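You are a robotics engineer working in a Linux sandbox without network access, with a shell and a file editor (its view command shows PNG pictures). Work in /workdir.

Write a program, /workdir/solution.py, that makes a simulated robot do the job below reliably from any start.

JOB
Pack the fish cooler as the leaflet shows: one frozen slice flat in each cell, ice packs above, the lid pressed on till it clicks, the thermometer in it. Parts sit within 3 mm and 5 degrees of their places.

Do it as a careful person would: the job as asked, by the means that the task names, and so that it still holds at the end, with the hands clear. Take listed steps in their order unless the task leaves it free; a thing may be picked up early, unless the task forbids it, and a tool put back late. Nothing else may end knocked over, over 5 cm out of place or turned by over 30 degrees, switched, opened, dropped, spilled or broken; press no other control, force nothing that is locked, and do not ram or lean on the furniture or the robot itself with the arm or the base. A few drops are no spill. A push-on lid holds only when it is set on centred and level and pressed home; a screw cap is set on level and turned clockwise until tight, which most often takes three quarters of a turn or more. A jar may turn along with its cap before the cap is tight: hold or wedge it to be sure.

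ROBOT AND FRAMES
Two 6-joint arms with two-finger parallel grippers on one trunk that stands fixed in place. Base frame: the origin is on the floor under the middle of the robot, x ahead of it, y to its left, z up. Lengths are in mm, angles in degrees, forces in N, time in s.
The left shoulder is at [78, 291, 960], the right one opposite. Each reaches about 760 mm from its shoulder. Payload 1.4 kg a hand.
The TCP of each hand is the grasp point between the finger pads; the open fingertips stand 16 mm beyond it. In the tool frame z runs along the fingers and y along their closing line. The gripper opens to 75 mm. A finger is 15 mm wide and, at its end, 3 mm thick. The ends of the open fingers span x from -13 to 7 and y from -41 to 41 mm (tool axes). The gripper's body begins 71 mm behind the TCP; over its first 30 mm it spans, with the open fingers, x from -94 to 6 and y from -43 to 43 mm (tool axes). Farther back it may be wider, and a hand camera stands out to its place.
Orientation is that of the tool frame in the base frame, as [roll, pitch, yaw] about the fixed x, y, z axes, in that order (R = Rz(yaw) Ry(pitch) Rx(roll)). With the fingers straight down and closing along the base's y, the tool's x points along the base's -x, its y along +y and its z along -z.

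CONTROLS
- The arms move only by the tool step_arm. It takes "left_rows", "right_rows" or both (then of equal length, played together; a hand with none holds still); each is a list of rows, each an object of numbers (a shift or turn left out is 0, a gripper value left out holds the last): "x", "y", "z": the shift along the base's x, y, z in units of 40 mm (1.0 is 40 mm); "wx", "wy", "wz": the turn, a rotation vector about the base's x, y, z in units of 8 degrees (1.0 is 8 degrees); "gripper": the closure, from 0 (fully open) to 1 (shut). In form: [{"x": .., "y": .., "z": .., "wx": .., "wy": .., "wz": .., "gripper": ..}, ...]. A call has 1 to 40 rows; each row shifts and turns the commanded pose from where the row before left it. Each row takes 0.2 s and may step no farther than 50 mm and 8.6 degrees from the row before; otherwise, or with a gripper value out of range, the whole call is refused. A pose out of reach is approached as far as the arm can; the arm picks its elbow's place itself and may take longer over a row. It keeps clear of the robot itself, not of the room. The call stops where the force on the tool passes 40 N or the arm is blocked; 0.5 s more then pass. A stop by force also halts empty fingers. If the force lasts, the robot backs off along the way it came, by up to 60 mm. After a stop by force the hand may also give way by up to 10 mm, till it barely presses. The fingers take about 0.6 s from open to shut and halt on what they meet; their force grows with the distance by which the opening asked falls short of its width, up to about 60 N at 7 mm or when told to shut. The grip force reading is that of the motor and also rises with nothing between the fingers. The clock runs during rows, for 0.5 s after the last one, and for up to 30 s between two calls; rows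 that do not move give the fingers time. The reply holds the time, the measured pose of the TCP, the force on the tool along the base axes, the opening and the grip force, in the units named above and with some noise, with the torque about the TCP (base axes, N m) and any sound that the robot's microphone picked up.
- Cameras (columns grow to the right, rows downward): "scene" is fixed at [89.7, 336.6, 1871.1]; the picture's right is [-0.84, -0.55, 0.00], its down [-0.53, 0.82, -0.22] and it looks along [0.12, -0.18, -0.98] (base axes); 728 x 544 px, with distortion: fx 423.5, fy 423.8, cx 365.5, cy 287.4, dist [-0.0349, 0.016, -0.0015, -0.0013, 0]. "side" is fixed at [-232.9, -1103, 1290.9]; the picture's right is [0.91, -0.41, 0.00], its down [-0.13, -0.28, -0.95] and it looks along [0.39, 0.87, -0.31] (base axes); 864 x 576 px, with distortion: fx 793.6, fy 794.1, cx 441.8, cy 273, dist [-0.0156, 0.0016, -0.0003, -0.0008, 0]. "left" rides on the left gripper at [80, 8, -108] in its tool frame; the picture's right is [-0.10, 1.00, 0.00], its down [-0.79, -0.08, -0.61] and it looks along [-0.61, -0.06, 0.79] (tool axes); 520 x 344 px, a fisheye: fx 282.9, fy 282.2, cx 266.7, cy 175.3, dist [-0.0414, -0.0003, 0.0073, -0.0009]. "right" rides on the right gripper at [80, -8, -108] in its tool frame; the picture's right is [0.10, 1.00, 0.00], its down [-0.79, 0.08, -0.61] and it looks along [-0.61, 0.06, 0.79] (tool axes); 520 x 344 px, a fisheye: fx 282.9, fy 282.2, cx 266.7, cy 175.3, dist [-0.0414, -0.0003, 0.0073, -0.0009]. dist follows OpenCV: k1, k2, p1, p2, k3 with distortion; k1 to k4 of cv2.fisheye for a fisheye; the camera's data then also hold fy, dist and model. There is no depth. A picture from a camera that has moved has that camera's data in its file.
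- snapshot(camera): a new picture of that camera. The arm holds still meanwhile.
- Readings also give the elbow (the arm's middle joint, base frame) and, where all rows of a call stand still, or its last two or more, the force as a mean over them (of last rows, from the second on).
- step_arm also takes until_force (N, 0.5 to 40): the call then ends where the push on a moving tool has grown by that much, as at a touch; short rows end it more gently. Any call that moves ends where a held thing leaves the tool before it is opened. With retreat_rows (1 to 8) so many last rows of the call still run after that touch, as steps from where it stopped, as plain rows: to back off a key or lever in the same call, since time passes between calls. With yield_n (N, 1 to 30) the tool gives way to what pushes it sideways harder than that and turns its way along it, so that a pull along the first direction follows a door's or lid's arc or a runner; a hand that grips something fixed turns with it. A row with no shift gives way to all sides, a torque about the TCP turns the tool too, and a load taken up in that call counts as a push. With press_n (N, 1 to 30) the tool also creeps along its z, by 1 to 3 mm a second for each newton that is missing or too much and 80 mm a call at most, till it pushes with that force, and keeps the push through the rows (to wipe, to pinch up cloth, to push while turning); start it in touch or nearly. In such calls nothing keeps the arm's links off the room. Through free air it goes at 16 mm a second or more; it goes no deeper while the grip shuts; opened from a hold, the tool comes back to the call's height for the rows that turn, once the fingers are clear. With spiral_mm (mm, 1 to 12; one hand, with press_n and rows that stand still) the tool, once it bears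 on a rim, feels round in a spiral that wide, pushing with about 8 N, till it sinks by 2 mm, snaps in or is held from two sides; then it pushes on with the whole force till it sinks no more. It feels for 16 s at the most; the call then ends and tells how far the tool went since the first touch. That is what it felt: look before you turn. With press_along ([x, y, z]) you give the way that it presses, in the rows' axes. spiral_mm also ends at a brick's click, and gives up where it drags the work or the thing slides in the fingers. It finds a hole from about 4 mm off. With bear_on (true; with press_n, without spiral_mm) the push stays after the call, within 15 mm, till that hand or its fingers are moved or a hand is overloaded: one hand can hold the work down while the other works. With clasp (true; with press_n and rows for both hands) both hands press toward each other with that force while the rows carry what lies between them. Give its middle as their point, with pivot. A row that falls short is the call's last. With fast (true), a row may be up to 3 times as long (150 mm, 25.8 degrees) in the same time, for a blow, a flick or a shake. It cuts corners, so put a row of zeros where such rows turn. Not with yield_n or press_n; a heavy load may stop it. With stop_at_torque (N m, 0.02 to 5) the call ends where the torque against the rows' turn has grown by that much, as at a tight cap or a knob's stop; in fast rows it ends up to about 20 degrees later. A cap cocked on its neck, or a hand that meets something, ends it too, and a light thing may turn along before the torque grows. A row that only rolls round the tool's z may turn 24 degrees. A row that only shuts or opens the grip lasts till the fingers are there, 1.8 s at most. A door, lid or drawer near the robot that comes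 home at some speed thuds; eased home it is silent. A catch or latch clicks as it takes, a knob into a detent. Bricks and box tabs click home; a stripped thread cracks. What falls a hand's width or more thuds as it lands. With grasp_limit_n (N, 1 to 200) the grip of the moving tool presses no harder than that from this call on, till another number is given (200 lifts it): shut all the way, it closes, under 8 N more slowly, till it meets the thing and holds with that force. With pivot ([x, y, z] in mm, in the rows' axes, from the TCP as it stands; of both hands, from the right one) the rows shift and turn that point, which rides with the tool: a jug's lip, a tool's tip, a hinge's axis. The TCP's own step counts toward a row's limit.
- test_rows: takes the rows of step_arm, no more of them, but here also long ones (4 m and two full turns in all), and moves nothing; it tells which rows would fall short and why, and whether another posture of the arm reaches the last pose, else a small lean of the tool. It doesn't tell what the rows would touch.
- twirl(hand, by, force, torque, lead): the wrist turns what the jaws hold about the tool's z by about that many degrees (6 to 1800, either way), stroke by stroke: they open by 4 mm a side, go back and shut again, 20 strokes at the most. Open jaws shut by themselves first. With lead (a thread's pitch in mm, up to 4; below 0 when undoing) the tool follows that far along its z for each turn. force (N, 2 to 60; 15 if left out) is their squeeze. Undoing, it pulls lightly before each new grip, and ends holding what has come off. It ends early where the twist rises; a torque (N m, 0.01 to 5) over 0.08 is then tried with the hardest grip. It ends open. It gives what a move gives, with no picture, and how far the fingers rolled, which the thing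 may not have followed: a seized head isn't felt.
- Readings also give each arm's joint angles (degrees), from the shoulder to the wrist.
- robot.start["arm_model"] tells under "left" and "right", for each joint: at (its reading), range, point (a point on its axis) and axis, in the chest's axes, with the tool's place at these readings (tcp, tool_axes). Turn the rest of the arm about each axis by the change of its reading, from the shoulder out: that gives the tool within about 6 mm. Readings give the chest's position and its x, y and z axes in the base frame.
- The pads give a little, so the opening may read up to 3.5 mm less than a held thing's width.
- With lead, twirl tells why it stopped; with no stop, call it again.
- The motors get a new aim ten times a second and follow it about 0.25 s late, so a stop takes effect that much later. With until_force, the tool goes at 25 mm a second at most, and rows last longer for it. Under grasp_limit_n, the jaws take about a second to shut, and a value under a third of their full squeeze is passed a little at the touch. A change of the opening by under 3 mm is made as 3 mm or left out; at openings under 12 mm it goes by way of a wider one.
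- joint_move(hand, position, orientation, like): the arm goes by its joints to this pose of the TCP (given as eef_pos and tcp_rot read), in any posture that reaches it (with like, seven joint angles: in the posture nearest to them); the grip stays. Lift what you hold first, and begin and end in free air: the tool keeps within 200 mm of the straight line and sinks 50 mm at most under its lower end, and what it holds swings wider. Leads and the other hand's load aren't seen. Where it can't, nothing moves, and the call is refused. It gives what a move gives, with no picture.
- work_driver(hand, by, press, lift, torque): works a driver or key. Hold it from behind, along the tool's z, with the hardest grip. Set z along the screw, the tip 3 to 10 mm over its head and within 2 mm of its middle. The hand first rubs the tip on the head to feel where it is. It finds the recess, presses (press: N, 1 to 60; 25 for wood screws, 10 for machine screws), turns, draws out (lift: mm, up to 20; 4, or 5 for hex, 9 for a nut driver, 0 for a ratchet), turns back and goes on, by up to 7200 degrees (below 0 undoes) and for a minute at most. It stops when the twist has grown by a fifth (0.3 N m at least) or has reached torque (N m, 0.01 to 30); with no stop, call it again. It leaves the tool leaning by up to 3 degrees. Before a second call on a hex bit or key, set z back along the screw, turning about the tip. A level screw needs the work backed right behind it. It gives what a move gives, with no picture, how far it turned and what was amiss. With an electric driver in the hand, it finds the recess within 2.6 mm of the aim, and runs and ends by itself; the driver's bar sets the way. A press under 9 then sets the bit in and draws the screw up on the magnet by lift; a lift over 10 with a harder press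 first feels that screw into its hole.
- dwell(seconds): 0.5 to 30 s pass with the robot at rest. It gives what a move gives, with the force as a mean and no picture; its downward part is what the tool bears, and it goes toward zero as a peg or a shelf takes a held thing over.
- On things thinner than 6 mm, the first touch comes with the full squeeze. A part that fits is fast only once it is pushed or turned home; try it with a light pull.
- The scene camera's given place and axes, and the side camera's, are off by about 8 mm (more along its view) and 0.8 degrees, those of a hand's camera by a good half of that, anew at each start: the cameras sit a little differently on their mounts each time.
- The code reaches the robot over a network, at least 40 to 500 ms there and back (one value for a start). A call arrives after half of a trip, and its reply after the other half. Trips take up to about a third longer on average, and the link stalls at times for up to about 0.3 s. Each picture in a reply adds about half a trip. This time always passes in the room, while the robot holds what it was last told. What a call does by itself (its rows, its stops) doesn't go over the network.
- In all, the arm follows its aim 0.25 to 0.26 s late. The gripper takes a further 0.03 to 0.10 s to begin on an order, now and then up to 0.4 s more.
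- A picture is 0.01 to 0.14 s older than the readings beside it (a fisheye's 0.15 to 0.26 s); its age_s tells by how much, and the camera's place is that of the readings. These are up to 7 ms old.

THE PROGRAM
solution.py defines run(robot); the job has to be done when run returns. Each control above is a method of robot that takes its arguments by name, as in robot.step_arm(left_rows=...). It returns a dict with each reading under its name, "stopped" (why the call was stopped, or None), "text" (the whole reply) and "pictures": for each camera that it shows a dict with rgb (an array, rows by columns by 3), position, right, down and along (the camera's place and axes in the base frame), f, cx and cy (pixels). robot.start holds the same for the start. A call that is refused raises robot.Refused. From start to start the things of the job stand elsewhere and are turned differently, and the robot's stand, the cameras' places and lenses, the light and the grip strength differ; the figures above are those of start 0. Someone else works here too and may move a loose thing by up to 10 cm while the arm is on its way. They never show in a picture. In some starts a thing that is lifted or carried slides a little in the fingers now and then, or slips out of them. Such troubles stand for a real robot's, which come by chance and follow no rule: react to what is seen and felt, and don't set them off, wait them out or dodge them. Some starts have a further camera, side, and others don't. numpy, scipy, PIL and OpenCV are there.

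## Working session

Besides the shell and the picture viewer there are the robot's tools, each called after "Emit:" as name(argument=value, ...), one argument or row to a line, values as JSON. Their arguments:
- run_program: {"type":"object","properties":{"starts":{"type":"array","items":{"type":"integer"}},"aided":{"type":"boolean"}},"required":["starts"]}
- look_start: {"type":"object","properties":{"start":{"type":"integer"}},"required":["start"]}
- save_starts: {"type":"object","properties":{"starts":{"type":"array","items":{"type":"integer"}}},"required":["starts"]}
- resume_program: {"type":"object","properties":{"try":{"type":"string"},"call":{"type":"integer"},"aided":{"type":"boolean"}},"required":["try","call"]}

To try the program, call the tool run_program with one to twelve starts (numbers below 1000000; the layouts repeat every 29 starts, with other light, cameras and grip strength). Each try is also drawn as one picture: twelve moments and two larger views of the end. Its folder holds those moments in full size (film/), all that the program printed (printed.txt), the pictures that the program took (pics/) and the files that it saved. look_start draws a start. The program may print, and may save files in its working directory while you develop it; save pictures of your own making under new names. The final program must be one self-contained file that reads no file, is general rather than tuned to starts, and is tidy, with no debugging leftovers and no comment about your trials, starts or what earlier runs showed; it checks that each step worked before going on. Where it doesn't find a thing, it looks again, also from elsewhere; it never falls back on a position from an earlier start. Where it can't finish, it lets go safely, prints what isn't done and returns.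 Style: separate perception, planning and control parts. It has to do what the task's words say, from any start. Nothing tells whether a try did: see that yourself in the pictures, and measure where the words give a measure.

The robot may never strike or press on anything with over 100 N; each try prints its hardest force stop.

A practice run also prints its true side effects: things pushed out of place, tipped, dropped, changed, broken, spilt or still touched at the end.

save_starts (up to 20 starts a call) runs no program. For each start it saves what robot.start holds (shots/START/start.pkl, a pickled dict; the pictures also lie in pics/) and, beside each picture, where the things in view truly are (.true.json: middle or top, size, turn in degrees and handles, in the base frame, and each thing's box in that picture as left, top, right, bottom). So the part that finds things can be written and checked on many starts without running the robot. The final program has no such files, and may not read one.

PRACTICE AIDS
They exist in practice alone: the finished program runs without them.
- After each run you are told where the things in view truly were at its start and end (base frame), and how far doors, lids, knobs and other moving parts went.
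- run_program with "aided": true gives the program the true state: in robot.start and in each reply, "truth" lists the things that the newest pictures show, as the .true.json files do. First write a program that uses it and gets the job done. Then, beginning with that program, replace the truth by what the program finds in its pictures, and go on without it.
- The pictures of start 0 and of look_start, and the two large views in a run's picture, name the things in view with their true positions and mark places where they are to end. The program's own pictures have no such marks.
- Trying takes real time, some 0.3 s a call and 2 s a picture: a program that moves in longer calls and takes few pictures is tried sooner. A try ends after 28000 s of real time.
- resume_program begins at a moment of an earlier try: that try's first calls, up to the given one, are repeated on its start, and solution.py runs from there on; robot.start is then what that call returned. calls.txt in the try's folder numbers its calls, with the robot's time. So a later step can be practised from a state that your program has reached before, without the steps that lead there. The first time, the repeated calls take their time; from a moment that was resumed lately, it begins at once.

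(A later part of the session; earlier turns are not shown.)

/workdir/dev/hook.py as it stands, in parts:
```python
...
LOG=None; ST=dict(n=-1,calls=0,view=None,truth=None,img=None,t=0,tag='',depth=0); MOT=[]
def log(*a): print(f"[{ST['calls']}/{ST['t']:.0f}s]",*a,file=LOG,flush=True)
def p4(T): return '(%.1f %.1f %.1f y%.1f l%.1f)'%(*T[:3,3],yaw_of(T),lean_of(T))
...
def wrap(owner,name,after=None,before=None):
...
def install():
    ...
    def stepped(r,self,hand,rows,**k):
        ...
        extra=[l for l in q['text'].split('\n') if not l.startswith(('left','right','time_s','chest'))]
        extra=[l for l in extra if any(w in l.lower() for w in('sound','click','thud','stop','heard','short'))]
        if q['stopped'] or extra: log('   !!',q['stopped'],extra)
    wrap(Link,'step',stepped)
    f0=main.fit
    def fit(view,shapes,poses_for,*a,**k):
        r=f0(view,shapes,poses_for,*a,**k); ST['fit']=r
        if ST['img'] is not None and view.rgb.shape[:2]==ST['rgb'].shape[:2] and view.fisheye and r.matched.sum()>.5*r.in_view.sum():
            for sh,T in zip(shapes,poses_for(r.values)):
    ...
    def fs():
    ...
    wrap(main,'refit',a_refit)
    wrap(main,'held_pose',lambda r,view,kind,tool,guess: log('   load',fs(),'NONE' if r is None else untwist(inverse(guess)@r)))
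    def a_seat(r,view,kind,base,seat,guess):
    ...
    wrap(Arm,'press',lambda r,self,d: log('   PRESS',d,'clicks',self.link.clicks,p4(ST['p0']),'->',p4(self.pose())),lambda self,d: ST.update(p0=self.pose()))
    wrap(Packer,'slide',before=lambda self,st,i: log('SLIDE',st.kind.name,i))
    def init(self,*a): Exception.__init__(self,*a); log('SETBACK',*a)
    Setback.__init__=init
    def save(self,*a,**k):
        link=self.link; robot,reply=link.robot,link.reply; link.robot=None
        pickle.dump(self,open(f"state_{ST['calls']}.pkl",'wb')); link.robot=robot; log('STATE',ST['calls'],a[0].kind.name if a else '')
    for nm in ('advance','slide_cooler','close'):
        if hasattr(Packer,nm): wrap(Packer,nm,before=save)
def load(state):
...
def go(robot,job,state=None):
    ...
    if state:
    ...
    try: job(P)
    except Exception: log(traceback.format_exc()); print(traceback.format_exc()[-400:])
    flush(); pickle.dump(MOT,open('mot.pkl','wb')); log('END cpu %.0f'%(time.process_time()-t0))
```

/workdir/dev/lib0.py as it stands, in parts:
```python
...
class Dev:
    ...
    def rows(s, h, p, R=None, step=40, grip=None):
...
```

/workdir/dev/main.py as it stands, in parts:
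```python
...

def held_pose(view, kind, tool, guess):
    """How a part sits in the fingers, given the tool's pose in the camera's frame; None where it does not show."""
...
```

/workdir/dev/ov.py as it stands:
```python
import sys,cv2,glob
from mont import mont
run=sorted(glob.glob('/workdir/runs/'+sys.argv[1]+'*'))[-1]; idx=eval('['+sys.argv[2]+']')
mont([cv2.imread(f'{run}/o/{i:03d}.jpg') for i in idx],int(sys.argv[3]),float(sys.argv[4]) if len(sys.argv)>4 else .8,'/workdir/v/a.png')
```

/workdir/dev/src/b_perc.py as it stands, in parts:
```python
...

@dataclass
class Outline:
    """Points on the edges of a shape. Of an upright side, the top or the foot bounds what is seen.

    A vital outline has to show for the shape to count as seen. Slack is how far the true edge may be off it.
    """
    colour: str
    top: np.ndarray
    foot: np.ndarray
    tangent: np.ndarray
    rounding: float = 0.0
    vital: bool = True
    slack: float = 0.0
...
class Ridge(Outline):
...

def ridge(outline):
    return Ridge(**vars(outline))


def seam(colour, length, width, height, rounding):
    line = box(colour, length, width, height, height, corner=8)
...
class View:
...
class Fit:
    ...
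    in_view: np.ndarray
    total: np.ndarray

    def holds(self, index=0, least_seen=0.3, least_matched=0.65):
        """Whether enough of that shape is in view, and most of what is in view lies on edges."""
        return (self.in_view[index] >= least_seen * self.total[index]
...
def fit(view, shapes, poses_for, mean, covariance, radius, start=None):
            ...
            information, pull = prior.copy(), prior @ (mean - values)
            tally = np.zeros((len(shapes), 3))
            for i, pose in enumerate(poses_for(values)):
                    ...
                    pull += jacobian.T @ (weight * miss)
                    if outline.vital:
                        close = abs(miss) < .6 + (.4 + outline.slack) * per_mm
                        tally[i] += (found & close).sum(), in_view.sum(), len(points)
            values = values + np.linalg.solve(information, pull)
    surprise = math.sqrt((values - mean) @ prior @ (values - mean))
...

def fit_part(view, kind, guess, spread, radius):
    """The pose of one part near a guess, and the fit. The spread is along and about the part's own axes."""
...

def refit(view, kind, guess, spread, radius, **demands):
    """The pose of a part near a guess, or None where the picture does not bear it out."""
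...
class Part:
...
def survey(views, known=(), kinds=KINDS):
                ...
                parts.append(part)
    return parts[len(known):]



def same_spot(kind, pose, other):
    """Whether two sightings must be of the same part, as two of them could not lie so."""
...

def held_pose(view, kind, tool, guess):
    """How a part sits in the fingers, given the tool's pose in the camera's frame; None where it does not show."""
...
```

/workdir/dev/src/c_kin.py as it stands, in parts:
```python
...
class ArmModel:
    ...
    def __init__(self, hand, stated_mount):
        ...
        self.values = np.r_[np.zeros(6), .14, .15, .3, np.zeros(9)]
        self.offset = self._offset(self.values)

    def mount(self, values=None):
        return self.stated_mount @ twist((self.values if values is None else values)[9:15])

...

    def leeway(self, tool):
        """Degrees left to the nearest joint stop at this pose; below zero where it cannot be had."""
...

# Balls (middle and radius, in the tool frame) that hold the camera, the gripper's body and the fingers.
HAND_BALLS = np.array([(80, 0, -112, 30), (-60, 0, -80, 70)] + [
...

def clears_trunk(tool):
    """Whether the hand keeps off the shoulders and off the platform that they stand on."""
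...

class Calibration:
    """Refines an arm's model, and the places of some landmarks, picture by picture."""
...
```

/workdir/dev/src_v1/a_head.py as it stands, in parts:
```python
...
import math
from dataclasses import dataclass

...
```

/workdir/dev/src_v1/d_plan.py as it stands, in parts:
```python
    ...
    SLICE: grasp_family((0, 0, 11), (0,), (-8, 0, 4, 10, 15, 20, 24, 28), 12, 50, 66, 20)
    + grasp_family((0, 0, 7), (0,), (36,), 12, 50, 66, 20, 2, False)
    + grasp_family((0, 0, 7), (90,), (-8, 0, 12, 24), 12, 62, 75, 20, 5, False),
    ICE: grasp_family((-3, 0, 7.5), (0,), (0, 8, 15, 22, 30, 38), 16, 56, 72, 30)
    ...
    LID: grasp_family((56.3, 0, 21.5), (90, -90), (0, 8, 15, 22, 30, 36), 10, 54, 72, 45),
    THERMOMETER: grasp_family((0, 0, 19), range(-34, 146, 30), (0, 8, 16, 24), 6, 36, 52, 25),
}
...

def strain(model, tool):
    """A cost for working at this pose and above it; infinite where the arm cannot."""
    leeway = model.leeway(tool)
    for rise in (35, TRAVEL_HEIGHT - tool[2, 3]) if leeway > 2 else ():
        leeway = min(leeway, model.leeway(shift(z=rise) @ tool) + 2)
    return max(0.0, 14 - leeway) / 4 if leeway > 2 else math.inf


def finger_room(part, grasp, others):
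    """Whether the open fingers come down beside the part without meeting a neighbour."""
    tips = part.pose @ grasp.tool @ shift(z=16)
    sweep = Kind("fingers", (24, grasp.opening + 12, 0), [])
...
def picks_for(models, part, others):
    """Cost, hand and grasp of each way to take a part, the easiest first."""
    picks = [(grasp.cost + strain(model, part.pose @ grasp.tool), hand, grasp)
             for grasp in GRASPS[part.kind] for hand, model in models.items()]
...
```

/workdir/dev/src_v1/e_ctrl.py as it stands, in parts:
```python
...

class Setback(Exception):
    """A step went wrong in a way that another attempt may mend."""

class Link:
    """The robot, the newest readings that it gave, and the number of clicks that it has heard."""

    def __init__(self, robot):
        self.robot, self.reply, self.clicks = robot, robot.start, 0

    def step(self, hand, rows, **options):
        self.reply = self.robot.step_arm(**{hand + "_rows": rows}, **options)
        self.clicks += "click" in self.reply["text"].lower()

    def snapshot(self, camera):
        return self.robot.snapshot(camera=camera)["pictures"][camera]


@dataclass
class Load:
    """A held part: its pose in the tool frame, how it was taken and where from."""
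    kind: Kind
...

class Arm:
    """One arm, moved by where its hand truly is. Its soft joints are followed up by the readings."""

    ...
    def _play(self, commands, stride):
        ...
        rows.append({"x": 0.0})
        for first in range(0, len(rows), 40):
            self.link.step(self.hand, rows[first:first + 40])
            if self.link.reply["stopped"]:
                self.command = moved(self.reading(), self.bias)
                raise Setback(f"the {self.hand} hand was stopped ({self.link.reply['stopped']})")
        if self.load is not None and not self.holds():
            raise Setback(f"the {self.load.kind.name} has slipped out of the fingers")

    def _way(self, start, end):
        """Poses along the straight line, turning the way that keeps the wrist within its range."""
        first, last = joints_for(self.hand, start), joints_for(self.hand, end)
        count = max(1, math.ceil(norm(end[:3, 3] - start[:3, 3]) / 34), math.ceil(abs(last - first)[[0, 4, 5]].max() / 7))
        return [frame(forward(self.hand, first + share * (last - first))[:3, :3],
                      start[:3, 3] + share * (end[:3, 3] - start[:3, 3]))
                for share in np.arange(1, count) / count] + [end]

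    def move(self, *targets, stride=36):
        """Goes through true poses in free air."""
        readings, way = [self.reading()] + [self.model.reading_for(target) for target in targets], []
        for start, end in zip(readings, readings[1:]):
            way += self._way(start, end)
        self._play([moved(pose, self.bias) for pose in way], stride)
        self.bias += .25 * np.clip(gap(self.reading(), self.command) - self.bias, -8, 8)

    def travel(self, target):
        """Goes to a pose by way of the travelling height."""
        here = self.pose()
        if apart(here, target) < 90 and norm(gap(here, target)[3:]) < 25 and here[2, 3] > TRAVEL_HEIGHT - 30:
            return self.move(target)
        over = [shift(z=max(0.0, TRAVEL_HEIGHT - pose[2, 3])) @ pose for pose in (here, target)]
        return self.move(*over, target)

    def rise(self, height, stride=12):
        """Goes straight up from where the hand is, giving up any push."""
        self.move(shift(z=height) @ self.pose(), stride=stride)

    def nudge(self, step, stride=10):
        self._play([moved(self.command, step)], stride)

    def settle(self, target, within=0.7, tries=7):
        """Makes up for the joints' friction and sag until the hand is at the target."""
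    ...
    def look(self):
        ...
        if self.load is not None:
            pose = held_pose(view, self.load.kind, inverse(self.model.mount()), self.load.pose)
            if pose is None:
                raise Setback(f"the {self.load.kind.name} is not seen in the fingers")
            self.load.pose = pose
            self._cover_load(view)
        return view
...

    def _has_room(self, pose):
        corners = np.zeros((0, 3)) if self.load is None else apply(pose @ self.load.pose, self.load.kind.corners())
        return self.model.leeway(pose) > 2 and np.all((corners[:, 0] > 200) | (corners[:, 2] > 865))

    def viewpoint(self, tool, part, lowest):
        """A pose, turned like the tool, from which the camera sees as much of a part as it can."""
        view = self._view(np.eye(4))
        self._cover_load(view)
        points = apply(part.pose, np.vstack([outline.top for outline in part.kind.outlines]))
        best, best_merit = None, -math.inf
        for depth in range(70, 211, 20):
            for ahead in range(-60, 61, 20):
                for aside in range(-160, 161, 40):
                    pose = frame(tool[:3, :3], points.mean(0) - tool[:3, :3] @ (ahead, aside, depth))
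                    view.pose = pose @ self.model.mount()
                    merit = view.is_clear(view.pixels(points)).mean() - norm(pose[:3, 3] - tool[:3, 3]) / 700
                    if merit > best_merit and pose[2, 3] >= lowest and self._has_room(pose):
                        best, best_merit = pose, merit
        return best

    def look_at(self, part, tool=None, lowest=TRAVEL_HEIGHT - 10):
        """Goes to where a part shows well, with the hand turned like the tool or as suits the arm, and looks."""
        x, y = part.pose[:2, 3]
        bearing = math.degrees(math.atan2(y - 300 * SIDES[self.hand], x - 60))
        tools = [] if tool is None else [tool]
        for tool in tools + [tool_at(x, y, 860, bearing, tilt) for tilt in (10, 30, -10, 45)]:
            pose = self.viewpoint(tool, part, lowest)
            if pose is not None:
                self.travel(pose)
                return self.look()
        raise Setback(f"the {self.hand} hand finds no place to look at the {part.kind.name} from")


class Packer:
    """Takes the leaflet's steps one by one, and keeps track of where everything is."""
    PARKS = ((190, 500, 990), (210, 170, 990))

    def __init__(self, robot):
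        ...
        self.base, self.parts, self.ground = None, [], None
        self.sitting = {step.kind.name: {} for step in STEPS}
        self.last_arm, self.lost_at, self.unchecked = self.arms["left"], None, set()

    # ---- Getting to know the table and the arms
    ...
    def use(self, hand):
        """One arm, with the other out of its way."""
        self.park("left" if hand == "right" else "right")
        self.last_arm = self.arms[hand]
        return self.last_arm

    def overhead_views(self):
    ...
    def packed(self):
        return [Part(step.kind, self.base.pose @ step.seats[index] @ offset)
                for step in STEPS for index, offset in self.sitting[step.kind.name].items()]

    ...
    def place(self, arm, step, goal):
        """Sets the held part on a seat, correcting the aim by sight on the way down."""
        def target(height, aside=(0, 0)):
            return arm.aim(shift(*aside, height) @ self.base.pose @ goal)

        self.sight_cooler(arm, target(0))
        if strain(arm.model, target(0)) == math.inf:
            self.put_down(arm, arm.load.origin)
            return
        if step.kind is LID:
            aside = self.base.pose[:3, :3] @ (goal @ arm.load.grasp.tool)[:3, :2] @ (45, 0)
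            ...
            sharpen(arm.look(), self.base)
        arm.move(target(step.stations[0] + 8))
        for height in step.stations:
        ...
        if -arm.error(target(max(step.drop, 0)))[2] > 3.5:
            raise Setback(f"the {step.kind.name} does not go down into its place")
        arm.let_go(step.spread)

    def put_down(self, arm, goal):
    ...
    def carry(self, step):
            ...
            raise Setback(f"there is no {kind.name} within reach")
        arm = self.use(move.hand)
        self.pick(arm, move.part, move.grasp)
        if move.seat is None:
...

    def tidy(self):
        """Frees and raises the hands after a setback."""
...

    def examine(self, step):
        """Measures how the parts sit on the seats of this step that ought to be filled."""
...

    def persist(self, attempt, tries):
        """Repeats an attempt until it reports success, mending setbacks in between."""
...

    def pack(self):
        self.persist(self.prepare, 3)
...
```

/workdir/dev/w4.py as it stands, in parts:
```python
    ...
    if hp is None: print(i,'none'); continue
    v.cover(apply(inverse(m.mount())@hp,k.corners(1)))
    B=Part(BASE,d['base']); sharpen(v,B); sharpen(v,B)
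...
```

```bash
cd /workdir/dev; python3 - <<'E'
def edit(p):
    global s,path
    path=p; s=open(p).read()
def rep(a,b):
    global s
    assert s.count(a)==1,(s.count(a),a)
    s=s.replace(a,b)
def between(a,b,new):
    global s
    i=s.index(a); j=s.index(b,i) if b else len(s); s=s[:i]+new+s[j:]
def save(): open(path,'w').write(s)

edit('src/a_head.py')
rep('from dataclasses import dataclass','from collections import Counter\nfrom dataclasses import dataclass, replace')
save()

edit('src/b_perc.py')
rep('''def ridge(outline):
    return Ridge(**vars(outline))


''','')
rep('''    total: np.ndarray

    def holds''','''    total: np.ndarray
    score: np.ndarray

    def holds''')
rep('tally = np.zeros((len(shapes), 3))','tally = np.zeros((len(shapes), 4))')
rep('''                    if outline.vital:
                        close = abs(miss) < .6 + (.4 + outline.slack) * per_mm
                        tally[i] += (found & close).sum(), in_view.sum(), len(points)
''','''                    matched = (found & (abs(miss) < .6 + (.4 + outline.slack) * per_mm)).sum()
                    tally[i] += np.r_[np.array([matched, in_view.sum(), len(points)]) * outline.vital, matched]
''')
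between('def fit_part(','def refit(','''def fit_part(view, kind, guess, spread, radius, axes=np.eye(4)):
    """The pose of one part near a guess, and the fit. The spread is along and about axes in the part's frame."""
    def fit_near(pose):
        near = inverse(view.pose) @ pose @ axes
        result = fit(view, [kind.outlines], lambda values: [near @ twist(values) @ axes.T], np.zeros(6),
                     np.diag(np.square(spread)), radius)
        return pose @ axes @ twist(result.values) @ axes.T, result

    pose, result = fit_near(guess)
    slide = ends_offset(view, kind, pose) if kind in (LONG, CROSS) and view.fisheye else 0
    return fit_near(pose @ shift(slide)) if abs(slide) > .5 else (pose, result)


def ends_offset(view, kind, pose):
    """How far along its length a divider has to go for its ends to lie where the yellow ends."""
    length, _, height = kind.size
    slides, eye = np.arange(-24, 24.1, .25), (inverse(pose) @ view.pose)[0, 3]
    yellow, response = np.maximum(view.channel("yellow"), 0), 0
    for sign in (-1, 1):
        for z in (height - .5, .5) if sign * eye > length / 2 + 8 else (height - .5,):
            inner, outer = (view.pixels(apply(pose, np.outer(slides + sign * (length / 2 + beyond), (1, 0, 0))
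                                              + (0, 0, z))) for beyond in (-1.4, .8))
            fall = view.sample(yellow, inner) - view.sample(yellow, outer)
            response = response + fall * view.is_clear(inner) * view.is_clear(outer) * np.exp(-(slides / 30) ** 2)
    return slides[response.argmax()] if response.max() > 20 else 0


''')
rep('''    return parts[len(known):]



''','''    return parts[len(known):]


''')
between('def held_pose(',None,'''def held_pose(view, kind, guess):
    """The pose of a part in the fingers, also if it has slid there; None where it does not show."""
    loose = 2 if kind is SLICE else .1 if kind is THERMOMETER else .6
    axes = turn("z", yaw_of(inverse(guess) @ view.pose) - 90)
    pose, result = fit_part(view, kind, guess, (1.5, .4, 1.2, .5, 1.5, loose), 6, axes)
    if not result.holds(least_matched=.85, least_seen=0):
        starts = [guess @ axes @ shift(x) @ axes.T for x in (-14, -7, 0, 7, 14)]
        slid = max((fit_part(view, kind, start, (4, 1, 5, 1, 6, 3 * loose), 10, axes) for start in starts),
                   key=lambda attempt: attempt[1].score[0] - attempt[1].surprise)
        if slid[1].score[0] > 1.15 * result.score[0] + 3:
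            pose, result = slid
    return pose if result.holds(least_seen=.15, least_matched=.45) and result.surprise < 7 else None


def seat_offset(view, kind, base, seat, guess):
    """A part's pose in the frame of its seat in the cooler; None where it does not show there."""
    if base.kind is BASE:
        view = view.confined(apply(base.pose, [(x, y, 62) for x in (-114, 114) for y in (-75, 75)]))
    turned = 6 if kind is SLICE else .1 if kind is THERMOMETER else 1.5
    seat = base.pose @ seat
    seated = replace(kind, outlines=[Ridge(**vars(kind.outlines[0]))]) if kind is ICE else kind
    pose = refit(view, seated, seat @ levelled(guess, 0), (2.5, 2.5, .4, .3, .3, turned), 9, least_seen=.3)
    if pose is None:
        found = [pose for rise in (0, 12) for pose in search(view, kind, seat, 24, seat[2, 3] + rise)]
        pose = refit(view, kind, found[0] if found else seat @ guess, (3, 3, 6, 5, 5, turned), 12, least_seen=.3)
    return None if pose is None else inverse(seat) @ pose


def lies_flat(offset):
    return offset[2, 3] < 3.5 and lean_of(offset) < 4


def misfit(kind, offset):
    """How far a part is off its seat, as a share of the 3 mm and 5 degrees that are allowed."""
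    turned = 0 if kind is THERMOMETER else abs(yaw_of(offset))
    return max(norm(offset[:2, 3]) / 3, turned / 5) if lies_flat(offset) else math.inf


''')
save()

edit('src/c_kin.py')
rep('''        self.offset = self._offset(self.values)

    def mount''','''        self.offset = self._offset(self.values)
        self.setbacks = Counter()

    def mount''')
between('    def leeway(self','# Balls (middle','''    def room(self, tool):
        """Degrees left to the nearest joint stop at this pose, and mm left to the trunk."""
        true, read = self._joints(tool)
        leeway = min((read - JOINT_RANGE[:, 0]).min(), (JOINT_RANGE[:, 1] - read).min(), true[2] - JOINT_RANGE[2, 0])
        return leeway, trunk_clearance(forward(self.hand, read)) if leeway > 0 else 0.0


''')
between('def clears_trunk','class Calibration','''def trunk_clearance(tool):
    """How far the hand keeps off the shoulders and off the platform that they stand on."""
    x, y, z = apply(tool, HAND_BALLS[:, :3]).T
    platform = np.linalg.norm(np.maximum([x - 165, abs(y) - 425, z - 850], 0), axis=0)
    return float(np.min(np.minimum(platform, np.hypot(x - 60, abs(y) - 300) - 72) - HAND_BALLS[:, 3]))


def nearest_allowed(hand, tool):
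    """The pose, pushed off the trunk and brought within the joints' range."""
    for _ in range(6):
        tool = shift(max(0.0, 4 - trunk_clearance(tool))) @ tool
    return forward(hand, np.clip(joints_for(hand, tool), *JOINT_RANGE.T))


''')
save()

edit('src/d_plan.py')
between('def strain(','def finger_room','''def strain(model, tool):
    """A cost for working at this pose and above it; infinite where the arm cannot."""
    leeway, clearance = model.room(tool)
    for rise in (35, TRAVEL_HEIGHT - tool[2, 3]) if leeway > 2 else ():
        leeway, clearance = np.minimum((leeway, clearance), np.add(model.room(shift(z=rise) @ tool), 2))
    if leeway <= 2 or clearance < -9:
        return math.inf
    return max(0.0, 14 - leeway) / 4 + max(0.0, 4 - clearance) * .8


''')
rep('''    picks = [(grasp.cost + strain(model, part.pose @ grasp.tool), hand, grasp)''','''    picks = [(grasp.cost + 2 * model.setbacks[grasp] + strain(model, part.pose @ grasp.tool), hand, grasp)''')
rep('''grasp_family((0, 0, 7), (0,), (36,), 12, 50, 66, 20, 2, False)''','''grasp_family((0, 0, 7), (0,), (-16, 36), 12, 50, 66, 20, 2, False)''')
rep('''(90,), (-8, 0, 12, 24), 12, 62''','''(90,), (-24, -16, -8, 0, 12, 24), 12, 62''')
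rep('''    THERMOMETER: grasp_family((0, 0, 19), range(-34, 146, 30), (0, 8, 16, 24), 6, 36, 52, 25),''','''    THERMOMETER: [grasp for askew in (-60, -30, 0, 30, 60, 90) for grasp in
                  grasp_family((0, 0, 19), (askew - 34,), (-8, 0, 8, 16, 24), 6, 36, 52, 25, abs(askew) / 30)],''')
save()

edit('src/e_ctrl.py')
between('class Link:','@dataclass\nclass Load','''class Link:
    """The robot, the newest readings that it gave, and the number of clicks that it has heard."""

    def __init__(self, robot):
        self.robot, self.reply, self.clicks = robot, robot.start, 0

    def step(self, hand, rows, **options):
        """Plays rows for one hand; returns why they were cut short, if they were."""
        self.reply = self.robot.step_arm(**{hand + "_rows": rows}, **options)
        self.clicks += "click" in self.reply["text"].lower()
        return self.reply["stopped"] or ("out of reach" if "out of reach" in self.reply["text"] else None)

    def snapshot(self, camera):
        return self.robot.snapshot(camera=camera)["pictures"][camera]


''')
between('        for first in range(0, len(rows), 40):','    def rise(','''        for first in range(0, len(rows), 40):
            reason = self.link.step(self.hand, rows[first:first + 40])
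            if reason:
                self._halt(reason)
        self._check_load()

    def _halt(self, reason):
        self.command = moved(self.reading(), self.bias)
        raise Setback(f"the {self.hand} hand was stopped ({reason})")

    def _check_load(self):
        if self.load is not None and not self.holds():
            raise Setback(f"the {self.load.kind.name} has slipped out of the fingers")

    def _way(self, targets):
        """Readings along straight lines through true poses, turning the way that suits the wrist."""
        readings, way = [self.reading()] + [self.model.reading_for(target) for target in targets], []
        for start, end in zip(readings, readings[1:]):
            first, last = joints_for(self.hand, start), joints_for(self.hand, end)
            line = end[:3, 3] - start[:3, 3]
            count = max(1, math.ceil(norm(line) / 34), math.ceil(abs(last - first)[[0, 4, 5]].max() / 7))
            way += [frame(forward(self.hand, first + share * (last - first))[:3, :3], start[:3, 3] + share * line)
                    for share in np.arange(1, count) / count] + [end]
        return way

    def _follow(self, way, stride):
        self._play([moved(pose, self.bias) for pose in way], stride)
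        behind = gap(self.reading(), self.command) - self.bias
        if norm(behind[:3]) > 30:
            self._halt("far off its course")
        self.bias += .25 * np.clip(behind, -8, 8)

    def move(self, *targets, stride=36):
        """Goes straight through true poses in free air."""
        self._follow(self._way(targets), stride)

    def travel(self, target):
        """Goes to a pose by way of the travelling height, and round the trunk."""
        here = self.pose()
        stops = [shift(z=max(0.0, TRAVEL_HEIGHT - pose[2, 3])) @ pose for pose in (here, target)]
        if apart(here, target) < 90 and norm(gap(here, target)[3:]) < 25 and here[2, 3] > TRAVEL_HEIGHT - 30:
            stops = []
        way = self._way(stops + [target])
        self._follow([nearest_allowed(self.hand, pose) for pose in way[:-1]] + way[-1:], 36)

''')
rep('''            pose = held_pose(view, self.load.kind, inverse(self.model.mount()), self.load.pose)
            if pose is None:
                raise Setback(f"the {self.load.kind.name} is not seen in the fingers")
            self.load.pose = pose
''','''            pose = held_pose(view, self.load.kind, tool @ self.load.pose)
            if pose is None:
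                raise Setback(f"the {self.load.kind.name} is not seen in the fingers")
            self.load.pose = inverse(tool) @ pose
''')
between('    def _has_room(','class Packer','''    def _has_room(self, pose):
        corners = np.zeros((0, 3)) if self.load is None else apply(pose @ self.load.pose, self.load.kind.corners())
        leeway, clearance = self.model.room(pose)
        return leeway > 2 and clearance > 4 and np.all((corners[:, 0] > 200) | (corners[:, 2] > 865))

    def viewpoint(self, tool, part, lowest, also=None):
        """A pose, turned like the tool, from which the camera sees as much of a part (and of another) as it can."""
        view = self._view(np.eye(4))
        self._cover_load(view)
        points, more = (apply(p.pose, np.vstack([outline.top for outline in p.kind.outlines]))
                        for p in (part, also or part))
        best, best_merit = None, -math.inf
        for depth in range(70, 211, 20):
            for ahead in range(-60, 61, 20):
                for aside in range(-160, 161, 40):
                    pose = frame(tool[:3, :3], points.mean(0) - tool[:3, :3] @ (ahead, aside, depth))
                    view.pose = pose @ self.model.mount()
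                    merit = (.7 * view.is_clear(view.pixels(points)).mean() + .3 * view.is_clear(view.pixels(more)).mean()
                             - norm(pose[:3, 3] - tool[:3, 3]) / 700)
                    if merit > best_merit and pose[2, 3] >= lowest and self._has_room(pose):
                        best, best_merit = pose, merit
        return best

    def look_at(self, part, tool=None, lowest=TRAVEL_HEIGHT - 10, also=None):
        """Goes to where a part shows well, with the hand turned like the tool or as suits the arm, and looks."""
        x, y = part.pose[:2, 3]
        bearing = math.degrees(math.atan2(y - 300 * SIDES[self.hand], x - 60))
        tools = [] if tool is None else [tool]
        for tool in tools + [tool_at(x, y, 860, bearing, tilt) for tilt in (10, 30, -10, 45)]:
            pose = self.viewpoint(tool, part, lowest, also)
            if pose is not None:
                self.travel(pose)
                return self.look()
        raise Setback(f"the {self.hand} hand finds no place to look at the {part.kind.name} from")


''')
rep('''        self.sitting = {step.kind.name: {} for step in STEPS}
        self.last_arm, self.lost_at, self.unchecked = self.arms["left"], None, set()
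''','''        self.sitting = {step.kind.name: {} for step in STEPS}
        self.lost_at, self.clicks_before = None, 0
''')
rep('''        self.park("left" if hand == "right" else "right")
        self.last_arm = self.arms[hand]
        return self.last_arm
''','''        self.park("left" if hand == "right" else "right")
        return self.arms[hand]
''')
rep('''        return [Part(step.kind, self.base.pose @ step.seats[index] @ offset)
                for step in STEPS for index, offset in self.sitting[step.kind.name].items()]''','''        return [Part(step.kind, self.base.pose @ step.seats[index] @ sitter.offset)
                for step in STEPS for index, sitter in self.sitting[step.kind.name].items()]''')
rep('''class Arm:
''','''@dataclass
class Sitter:
    """A part on its seat: its pose in the seat's frame, the hand and grasp that set it there, and its checks."""
    offset: np.ndarray
    hand: str
    tool: np.ndarray
    checked: bool = False
    slides: int = 0


class Arm:
''')
between('        self.sight_cooler(arm, target(0))','        arm.move(target(step.stations[0] + 8))','''        self.sight_cooler(arm, target(0))
        if strain(arm.model, target(0)) == math.inf:
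            raise Setback(f"the {step.kind.name}'s place is out of reach")
        self.clicks_before = self.link.clicks
''')
rep('''        def target(height, aside=(0, 0)):
            return arm.aim(shift(*aside, height) @ self.base.pose @ goal)''','''        def target(height):
            return arm.aim(shift(z=height) @ self.base.pose @ goal)''')
rep('''        arm.move(target(step.stations[0] + 8))''','''        arm.travel(target(step.stations[0] + 8))''')
between('        arm = self.use(move.hand)\n        self.pick(','    def tidy','''        try:
            self.perform(step, move)
        except Setback:
            self.models[move.hand].setbacks[move.grasp] += 1
            raise

    def perform(self, step, move):
        arm = self.use(move.hand)
        self.pick(arm, move.part, move.grasp)
        if move.seat is None:
            self.put_down(arm, move.goal)
            return
        for tries_left in (3, 2, 1, 0):
            try:
                self.place(arm, step, move.goal)
                break
            except Setback as setback:
                if not tries_left or not arm.holds():
                    raise
                print(f"Setback: {setback}.")
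        self.sitting[step.kind.name][move.seat] = Sitter(np.eye(4), move.hand, move.goal @ move.grasp.tool)
        arm.let_go(step.spread)

''')
rep('''            raise Setback(f"the {step.kind.name} does not go down into its place")
        arm.let_go(step.spread)
''','''            raise Setback(f"the {step.kind.name} does not go down into its place")
''')
between('    def examine(self, step):','    def persist(','''    def examine(self, step, index):
        """Measures how a part sits on its seat, and once more from higher up if that leaves a doubt."""
        sitter, seat, offsets = self.sitting[step.kind.name][index], step.seats[index], []
        arm = self.use(sitter.hand)
        arm.grip(75)
        for lowest in (TRAVEL_HEIGHT - 20, TRAVEL_HEIGHT + 20):
            view = arm.look_at(Part(step.kind, self.base.pose @ seat), self.base.pose @ sitter.tool, lowest, self.base)
            if not self.sight(view, self.base, .2):
                self.sight_cooler(arm)
                continue
            offset = seat_offset(view, step.kind, self.base, seat, sitter.offset)
            offsets += [] if offset is None else [offset]
            if offsets and misfit(step.kind, offsets[-1]) < SNUG:
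                break
        if offsets:
            sitter.offset, sitter.checked = min(offsets, key=lambda offset: misfit(step.kind, offset)), True
        else:
            self.lost_at = self.base.pose @ seat
            del self.sitting[step.kind.name][index]

    def slide(self, step, index):
        """Corrects a flat part that lies a little off its seat, with the fingertips on its top."""
        arm, sitter = self.use("left"), self.sitting[step.kind.name][index]
        goal = self.base.pose @ step.seats[index]
        touches = [tool_at(0, 0, step.kind.size[2], yaw, tilt) for yaw in (0, 180) for tilt in (0, 10, 20, 30)]
        touch = min(touches, key=lambda touch: strain(arm.model, goal @ touch) + 3 * touch[2, 2])
        sitter.checked, sitter.slides = False, sitter.slides + 1
        arm.grip(26)
        arm.travel(shift(z=45) @ goal @ sitter.offset @ touch)
        sharpen(arm.look(), self.base)
        goal = self.base.pose @ step.seats[index]
        start = goal @ levelled(sitter.offset, 0)
        arm.settle(shift(z=40) @ start @ touch, 1.5)
        arm.lower(shift(z=-6) @ start @ touch)
        arm.drag(shift(*.8 * unit(gap(start, goal)[:2])) @ goal @ inverse(start) @ arm.pose())
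        arm.nudge(np.r_[0, 0, arm.lag() + 10, 0, 0, 0])
        arm.rise(45)

    def close(self, step):
        """Presses on the middle of the lid until it clicks; if it will not, it has to be set on anew."""
        arm, sitting = self.use("left"), self.sitting[LID.name]
        lid = Part(LID, self.base.pose @ step.seats[0])
        touches = [tool_at(0, 0, 18, yaw, tilt) for yaw in (0, 90, 180, 270) for tilt in (0, 10, 20)]
        touch = min(touches, key=lambda touch: strain(arm.model, lid.pose @ touch) + 20 * touch[2, 2])
        arm.grip(30)
        if not self.sight(arm.look_at(lid, lid.pose @ touch), lid):
            self.lost_at = lid.pose
            sitting.clear()
            return
        if self.link.clicks == self.clicks_before:
            arm.move(shift(z=30) @ lid.pose @ touch)
            arm.settle(shift(z=25) @ lid.pose @ touch, 1.5)
            arm.lower(shift(z=-2) @ lid.pose @ touch, 9)
            arm.press(60)
            arm.rise(45)
        if self.link.clicks == self.clicks_before:
            self.parts.append(lid)
            sitting.clear()
            raise Setback("the lid does not click")
        sitting[0].checked = True
        self.base = Part(CLOSED, levelled(lid.pose, self.base.pose[2, 3]))

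    def advance(self, step):
        """Does the next thing that this step needs; tells whether it is complete."""
        sitting = self.sitting[step.kind.name]
        for index in [index for index in sitting if not sitting[index].checked]:
            self.close(step) if step.kind is LID else self.examine(step, index)
        for index, sitter in list(sitting.items()):
            if step.kind in (SLICE, ICE) and SNUG < misfit(step.kind, sitter.offset) < math.inf and sitter.slides < 4:
                self.slide(step, index)
                return False
            if misfit(step.kind, sitter.offset) > 1:
                self.parts.append(Part(step.kind, self.base.pose @ step.seats[index] @ sitting.pop(index).offset))
        if len(sitting) == len(step.seats):
            return True
        self.carry(step)
        return False

''')
between('    def pack(self):',None,'''    def withdraw(self):
        """Lets go of whatever is held and takes the hands clear."""
        def park_both():
            for hand in SIDES:
                self.park(hand)
            return True
        self.persist(park_both, 4)

    def pack(self, steps=STEPS):
        """Does the job as far as it can; returns the steps that are not done."""
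        left = list(steps)
        if self.persist(self.prepare, 3):
            self.persist(self.slide_cooler, 3)
            while left and self.persist(lambda: self.advance(left[0]), 4 * len(left[0].seats) + 8):
                left.pop(0)
        self.withdraw()
        return left


def run(robot):
    left = Packer(robot).pack()
    print("Not done: " + ", ".join(step.kind.name for step in left) + "." if left else "The cooler is packed.")
''')
rep('''class Setback(Exception):''','''SNUG = 0.7      # the share of the allowed misfit beyond which a slice or an ice pack is corrected


class Setback(Exception):''')
save()

edit('hook.py')
rep("'heard','short'))]","'heard','short','reach'))]")
rep("if q['stopped'] or extra: log('   !!',q['stopped'],extra)","if r or extra: log('   !!',r,extra)")
rep("lambda r,view,kind,tool,guess: log('   load',fs(),","lambda r,view,kind,guess: log('   load',fs(),")
rep("and view.fisheye and r.matched","and view.fisheye and np.array_equal(view.rgb[::40,::40],ST['rgb'][::40,::40]) and r.matched")
rep("""    def init(self,*a): Exception.__init__(self,*a); log('SETBACK',*a)""","""    def init(self,*a):
        Exception.__init__(self,*a); log('SETBACK',*a); ST['sb']=ST.get('sb',0)+1
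        if ST['sb']>ST.get('max_sb',8): raise Abort()""")
rep("def log(*a)","class Abort(BaseException): pass\ndef log(*a)")
rep("    except Exception: log(","    except Abort: print('ABORTED after too many setbacks')\n    except Exception: log(")
rep("for nm in ('advance','slide_cooler','close'):","for nm in ('advance','slide_cooler'):")
rep("""    wrap(Packer,'slide',before""","""    def a_ends(r,*a):
        if abs(r)>.5: log('   ends',r)
    wrap(main,'ends_offset',a_ends)
    wrap(Packer,'slide',before""")
save()
E
./build.sh; sed -i 's/held_pose(v,k,inverse(m.mount()),d\[.load.\]\[1\])/held_pose(v,k,tool@d["load"][1])/; s/    v.cover(apply(inverse(m.mount())@hp/    hp=inverse(tool)@hp; v.cover(apply(inverse(m.mount())@hp/' w4.py; python3 - <<'E'
import sys; sys.path.insert(0,'/workdir/dev')
from w4 import *
for run,i in (('010_start28',22),('010_start0',24),('010_start19',60),('010_start19',38)):
    d,m,tool,v=rawview(run,i); g=tool@d['load'][1]
    print(yaw_of(inverse(g)@v.pose), yaw_of(inverse(d['load'][1])))
E
python3 w4.py 010_start28 "range(20,60)" | cut -c1-130 | head -20;  python3 w4.py 010_start19 "range(56,110)" | cut -c1-130 | grep -c none
```

```text
84.65561221475988 -180.0
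84.59720850179386 -179.9799530002041
84.20190296997937 179.41366332943832
84.31412570359478 -180.0
22 long divider est [ -3.8 161.2 128. ] truth [ -3.7 161.7 129. ] err [-0.1 -0.4 -1. ] yaw 0.4 lean 0.1 0.3 bz 742.2
23 long divider est [ -3.9 161.2 128. ] truth [ -3.7 161.7 129. ] err [-0.2 -0.4 -1. ] yaw 0.4 lean 0.1 0.3 bz 742.3
24 long divider est [ -4.  161.2 127.7] truth [ -3.7 161.7 129. ] err [-0.3 -0.4 -1.3] yaw 0.3 lean 0.1 0.3 bz 742.3
25 long divider est [335.1  68.6  40.6] truth [333.9  72.9  40. ] err [ 1.2 -4.3  0.6] yaw 0.4 lean 0.6 0.0 bz 740.0
28 long divider est [ -0.4 162.7 125.3] truth [  0.3 162.4 125. ] err [-0.8  0.4  0.3] yaw 0.4 lean 0.8 0.3 bz 741.8
29 long divider est [-4.9  3.2 68.1] truth [-4.8  3.3 71. ] err [-0.1 -0.2 -2.9] yaw 0.5 lean 0.6 0.2 bz 741.9
30 long divider est [ -1.2 161.7 126.7] truth [ -1.7 161.5 128. ] err [ 0.6  0.2 -1.3] yaw -0.4 lean 0.2 0.3 bz 742.4
31 long divider est [ -1.3 161.8 126.5] truth [ -1.7 161.5 128. ] err [ 0.4  0.2 -1.5] yaw -0.4 lean 0.5 0.3 bz 742.5
32 long divider est [-5.1  3.4 68.7] truth [-4.8  3.3 71. ] err [-0.4  0.  -2.3] yaw -0.3 lean 0.7 0.3 bz 741.9
33 long divider est [332.9  69.4  42.5] truth [331.8  72.   42. ] err [ 1.1 -2.6  0.5] yaw 0.1 lean 0.7 0.3 bz 741.7
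36 long divider est [  8.6 160.7 127.6] truth [  8.2 160.8 129. ] err [ 0.4 -0.1 -1.4] yaw 0.4 lean 0.6 0.3 bz 742.5
37 long divider est [ 0.7  2.  69.7] truth [ 0.1  2.  72. ] err [ 0.6  0.1 -2.3] yaw -0.4 lean 0.2 0.4 bz 742.2
38 long divider est [  6.7 157.  127.9] truth [  7.  156.9 129. ] err [-0.3  0.1 -1.1] yaw -0.3 lean 0.3 0.3 bz 742.4
39 long divider est [ 0.6  2.7 69.3] truth [ 0.1  2.  71. ] err [ 0.4  0.7 -1.7] yaw -0.3 lean 0.4 0.4 bz 742.1
40 long divider est [  4.9 157.4 134.3] truth [  5. 157. 135.] err [-0.   0.4 -0.7] yaw -0.2 lean 0.2 0.3 bz 742.3
41 long divider est [-0.2  2.7 68.5] truth [-0.9  2.1 71. ] err [ 0.7  0.6 -2.5] yaw -0.4 lean 0.4 0.4 bz 741.8
42 long divider est [331.3  72.5  39.2] truth [330.   75.2  38. ] err [ 1.3 -2.6  1.2] yaw 0.9 lean 0.7 0.4 bz 741.5
45 long divider est [  9.  162.7 128.9] truth [  9.4 162.7 131. ] err [-0.4 -0.1 -2.1] yaw 0.4 lean 0.3 0.3 bz 742.5
46 long divider est [ 1.2  2.2 69.3] truth [ 0.1  2.  71. ] err [ 1.   0.2 -1.7] yaw 0.3 lean 0.0 0.4 bz 742.0
47 long divider est [  5.4 161.5 131.8] truth [  5.2 161.  132. ] err [ 0.2  0.4 -0.2] yaw -0.3 lean 0.4 0.3 bz 742.2
0
```

```bash
cd /workdir/dev; python3 - <<'E'
import re
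p='src/b_perc.py'; s=open(p).read()
s=s.replace('def held_pose(view, kind, guess):','def held_pose(view, kind, tool, guess):').replace('axes = turn("z", yaw_of(inverse(guess) @ view.pose) - 90)','axes = turn("z", yaw_of(inverse(guess) @ tool))')
open(p,'w').write(s)
p='src/e_ctrl.py'; s=open(p).read()
s=s.replace('held_pose(view, self.load.kind, tool @ self.load.pose)','held_pose(view, self.load.kind, tool, tool @ self.load.pose)')
open(p,'w').write(s)
p='hook.py'; s=open(p).read()
s=s.replace("lambda r,view,kind,guess: log('   load'","lambda r,view,kind,tool,guess: log('   load'")
s=s.replace("""    wrap(Link,'step',stepped)""","""    wrap(Link,'step',stepped)
    def a_nudge(r,self,*a,**k):
        if 'press' in [f.name for f in traceback.extract_stack()]: log('      p',p4(self.pose()),'lag %.1f'%self.lag(),self.link.reply[self.hand+'_force'])
    wrap(Arm,'nudge',a_nudge)""")
open(p,'w').write(s)
E
sed -i 's/held_pose(v,k,tool@/held_pose(v,k,tool,tool@/' w4.py; ./build.sh; cat > ../solution.py <<'E'
import sys; sys.path.insert(0,'/workdir/dev')
import hook
from main import *
def run(robot):
    hook.ST['max_sb']=3
    hook.go(robot,lambda P:print([s.kind.name for s in P.pack(STEPS[4:])]))
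E
```

```text
(no output)
```

Emit:
run_program(
  starts=[0],
  aided=true,
)

```text
start 0: the program ran to its end; ended at 260 s after 120 calls; force stops 0; side effects: cool lid is still touched; picture: runs/012_start0/film.png
truly, at the start (base frame, mm): blue cooler base middle [415.0, 180.0, 771.0], turned -90.0 degrees; long divider middle [314.0, 478.0, 756.0], turned -89.0 degrees; cross divider middle [273.0, 523.0, 765.0], turned -89.0 degrees; cross divider middle [233.0, 523.0, 765.0], turned -89.0 degrees; frozen fish slice middle [249.0, -39.0, 753.0], turned -78.0 degrees; frozen fish slice middle [256.0, -130.0, 753.0], turned -92.0 degrees; frozen fish slice middle [256.0, -243.0, 753.0], turned 120.0 degrees; frozen fish slice middle [331.0, -32.0, 753.0], turned -95.0 degrees; frozen fish slice middle [338.0, -124.0, 753.0], turned -81.0 degrees; frozen fish slice middle [346.0, -215.0, 753.0], turned 90.0 degrees; ice pack middle [461.0, -22.0, 754.0], turned -86.0 degrees; ice pack middle [468.0, -114.0, 754.0], turned -86.0 degrees; ice pack middle [475.0, -206.0, 754.0], turned -86.0 degrees; round thermometer middle [255.0, 388.0, 761.0], turned -89.0 degrees; white cooler lid middle [442.0, 480.0, 762.0], turned -89.0 degrees; right fish tray middle [382.0, -121.0, 745.0], turned -86.0 degrees
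truly, at the end (base frame, mm): blue cooler base middle [417.0, 177.0, 771.0], turned -90.0 degrees; long divider middle [314.0, 478.0, 756.0], turned -89.0 degrees; cross divider middle [273.0, 523.0, 765.0], turned -89.0 degrees; cross divider middle [233.0, 523.0, 765.0], turned -89.0 degrees; frozen fish slice middle [249.0, -39.0, 753.0], turned -78.0 degrees; frozen fish slice middle [256.0, -130.0, 753.0], turned -92.0 degrees; frozen fish slice middle [256.0, -243.0, 753.0], turned 120.0 degrees; frozen fish slice middle [331.0, -32.0, 753.0], turned -95.0 degrees; frozen fish slice middle [338.0, -124.0, 753.0], turned -81.0 degrees; frozen fish slice middle [346.0, -215.0, 753.0], turned 90.0 degrees; ice pack middle [461.0, -22.0, 754.0], turned -86.0 degrees; ice pack middle [468.0, -114.0, 754.0], turned -86.0 degrees; ice pack middle [475.0, -206.0, 754.0], turned -86.0 degrees; round thermometer middle [255.0, 388.0, 761.0], turned -89.0 degrees; white cooler lid middle [418.0, 177.0, 818.0], turned -90.0 degrees; fish cooler leaflet middle [670.0, 180.0, 873.0], turned -90.0 degrees
Setback: the lid does not go down into its place.
Setback: the lid does not go down into its place.
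Setback: the lid does not go down into its place.
ABORTED after too many setbacks
```

```bash
cd /workdir/dev; sed -n '/STATE.*lid/,$p' ../runs/012_start0/log.txt | cut -c1-170 | head -70; python3 ov.py 012_start0 19,20,21,22 2 1.0
```

```text
[43/134s] STATE 43 lid
[43/134s] MOVE lid left tilt 8 cost 0.2 (440.5 465.8 744.0 y91.0 l0.0) -> (0.0 0.0 56.0 y0.0 l0.0) seat 0
[44/137s]    grip 72 -> 72.0 0.1
[46/141s] PIC 20 left take_hold
[46/141s]    refit lid m92/92/92 s0.6 (439.5 466.7 744.4 y90.6 l0.2) d[ 0.9  1.1  0.4  0.1 -0.1 -0.3]
[49/146s]    settle 2 [-0.8 -0.8 -0.2  0.  -0.   0. ] lag 1.5 
[50/146s] PIC 21 left take_hold
[50/146s]    refit lid m92/92/92 s0.6 (439.6 467.2 744.3 y90.6 l0.2) d[ 0.4 -0.1 -0.1  0.  -0.1 -0. ]
[52/150s]    settle 2 [-0.6 -0.3 -0.1  0.1  0.1  0. ] lag 3.0 
[56/156s]    lower 4 [ 0.3  0.2  0.4  0.1 -0.   0. ] lag 3.0 [-1.1, 0.3, 0.4]
[56/156s]    settle 0 [ 0.3  0.2  0.4  0.1 -0.   0. ] lag 3.0 
[57/157s]    grip 0 -> 56.5 42.0
[60/165s] PIC 22 left place
[60/165s]    load m83/84/92 s1.0 [ 0.3  0.  -0.1  0.5 -0.2  0.1]
[60/165s]    refit base m85/85/182 s1.4 (416.1 165.8 739.3 y90.3 l0.5) d[-0.4  0.3 -0.7  0.4  0.2 -0.2]
[62/170s]    lower 1 [ 0.1  0.1  0.1 -0.   0.1 -0. ] lag 0.3 [-2.9, -0.4, 0.0]
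[62/170s]    settle 0 [ 0.1  0.1  0.1 -0.   0.1 -0. ] lag 0.3 
[63/170s] PIC 23 left place
[63/170s]    load m84/84/92 s0.6 [ 0.2  0.2  0.1  0.2 -0.1  0.1]
[64/172s]    settle 1 [ 0.1  0.1  0.6 -0.1 -0.1 -0.1] lag -0.6 
[69/180s]    lower 5 [-0.3 -0.1 -5.6  0.1  0.1  0.2] lag 10.1 [-0.4, -0.2, 6.3]
[70/181s]       p (415.2 222.3 834.6 y-179.9 l171.7) lag 17.0 [-1.4, 0.2, 9.9]
[71/183s]    PRESS 16 clicks 0 (414.8 222.2 835.7 y-180.0 l171.7) -> (415.0 222.3 836.1 y-179.9 l171.7)
[71/183s] SETBACK the lid does not go down into its place
[73/186s] PIC 24 left place
[73/186s]    load m84/84/92 s0.5 [ 0.2  0.2  0.1  0.1 -0.1  0. ]
[73/186s]    refit base m85/85/182 s0.5 (416.9 165.4 739.7 y90.3 l0.6) d[-0.4 -0.8  0.4  0.1  0.  -0. ]
[76/192s]    lower 2 [0.3 0.1 2.9 0.1 0.2 0.1] lag -2.8 [0.4, 0.4, -1.6]
[78/195s]    settle 2 [-0.4  0.3  0.5 -0.1 -0.   0.1] lag -4.5 
[79/195s] PIC 25 left place
[79/195s]    load m84/84/92 s0.3 [ 0.1  0.1  0.1 -0.   0.  -0. ]
[83/202s]    settle 4 [ 0.2  0.4  0.3  0.2  0.  -0. ] lag -1.7 
[88/209s]    lower 5 [-0.3 -0.2 -5.6 -0.   0.   0. ] lag 8.7 [-0.6, -0.4, 5.8]
[89/210s]       p (416.4 221.7 834.6 y-179.9 l171.7) lag 15.4 [-2.5, -0.7, 11.1]
[90/212s]       p (416.2 220.2 833.9 y-180.0 l171.7) lag 22.7 [-0.2, 1.2, 15.1]
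[91/214s]    PRESS 16 clicks 0 (416.0 221.7 835.9 y-179.9 l171.8) -> (416.0 220.4 836.0 y179.9 l171.7)
[91/214s] SETBACK the lid does not go down into its place
[93/217s] PIC 26 left place
[93/217s]    load m84/84/92 s0.5 [ 0.2  0.1  0.1 -0.   0.  -0. ]
[93/217s]    refit base m84/84/182 s0.4 (417.2 164.4 739.9 y90.2 l0.7) d[-1.1 -0.3  0.2  0.1  0.  -0.1]
[95/222s]    lower 1 [-1.  -0.5  0.1 -0.1  0.3 -0.2] lag -1.1 [1.6, 0.0, -0.5]
[97/225s]    settle 2 [ 0.1 -0.4  1.9  0.  -0.4  0.3] lag -4.7 
[98/225s] PIC 27 left place
[98/225s]    load m84/84/92 s0.5 [ 0.2  0.   0.1 -0.1  0.  -0. ]
[98/225s]    settle 0 [ 0.1 -0.6 -0.2  0.  -0.3  0.3] lag -4.7 
[104/234s]    lower 6 [ 0.2  0.4 -5.4  0.   0.   0.1] lag 8.9 [0.6, -1.1, 6.2]
[105/236s]       p (416.6 219.9 834.7 y179.9 l171.9) lag 15.9 [-1.0, 0.8, 11.9]
[106/237s]       p (416.6 219.6 834.1 y179.9 l171.8) lag 23.3 [-0.6, 0.9, 14.6]
[107/239s]    PRESS 16 clicks 0 (416.2 219.7 835.7 y-180.0 l172.0) -> (416.4 219.5 835.7 y179.8 l171.8)
[107/239s] SETBACK the lid does not go down into its place
[109/242s] PIC 28 left place
[109/242s]    load m84/84/92 s0.4 [ 0.2  0.   0.1 -0.1  0.  -0. ]
[109/242s]    refit base m83/83/182 s0.4 (417.6 163.0 739.8 y90.3 l0.7) d[-1.4 -0.3 -0.1  0.1  0.   0. ]
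[111/247s]    lower 1 [ 0.1  0.1  1.5 -0.2 -0.1 -0.1] lag -2.1 [-0.2, 0.6, -0.7]
[111/247s]    settle 0 [ 0.1  0.1  1.5 -0.2 -0.1 -0.1] lag -2.1 
[112/247s] PIC 29 left place
[112/247s]    load m84/84/92 s0.2 [ 0.1 -0.1 -0.  -0.2  0.   0. ]
[112/247s]    settle 0 [ 0.1  0.1 -0.5 -0.2  0.1 -0.1] lag -2.1 
[117/255s]    lower 5 [ 0.3  0.4 -6.1  0.1  0.   0.2] lag 7.9 [-0.9, 1.8, 5.1]
[118/257s]       p (416.6 218.8 834.6 y-179.9 l172.1) lag 14.3 [0.0, 0.0, 13.0]
[119/258s]       p (416.8 218.3 833.9 y-180.0 l171.8) lag 21.7 [0.8, 0.6, 12.9]
[120/260s]    PRESS 16 clicks 0 (416.6 218.1 836.2 y-180.0 l172.2) -> (416.2 218.1 835.9 y179.9 l171.8)
[120/260s] SETBACK the lid does not go down into its place
[120/260s] END cpu 36
```

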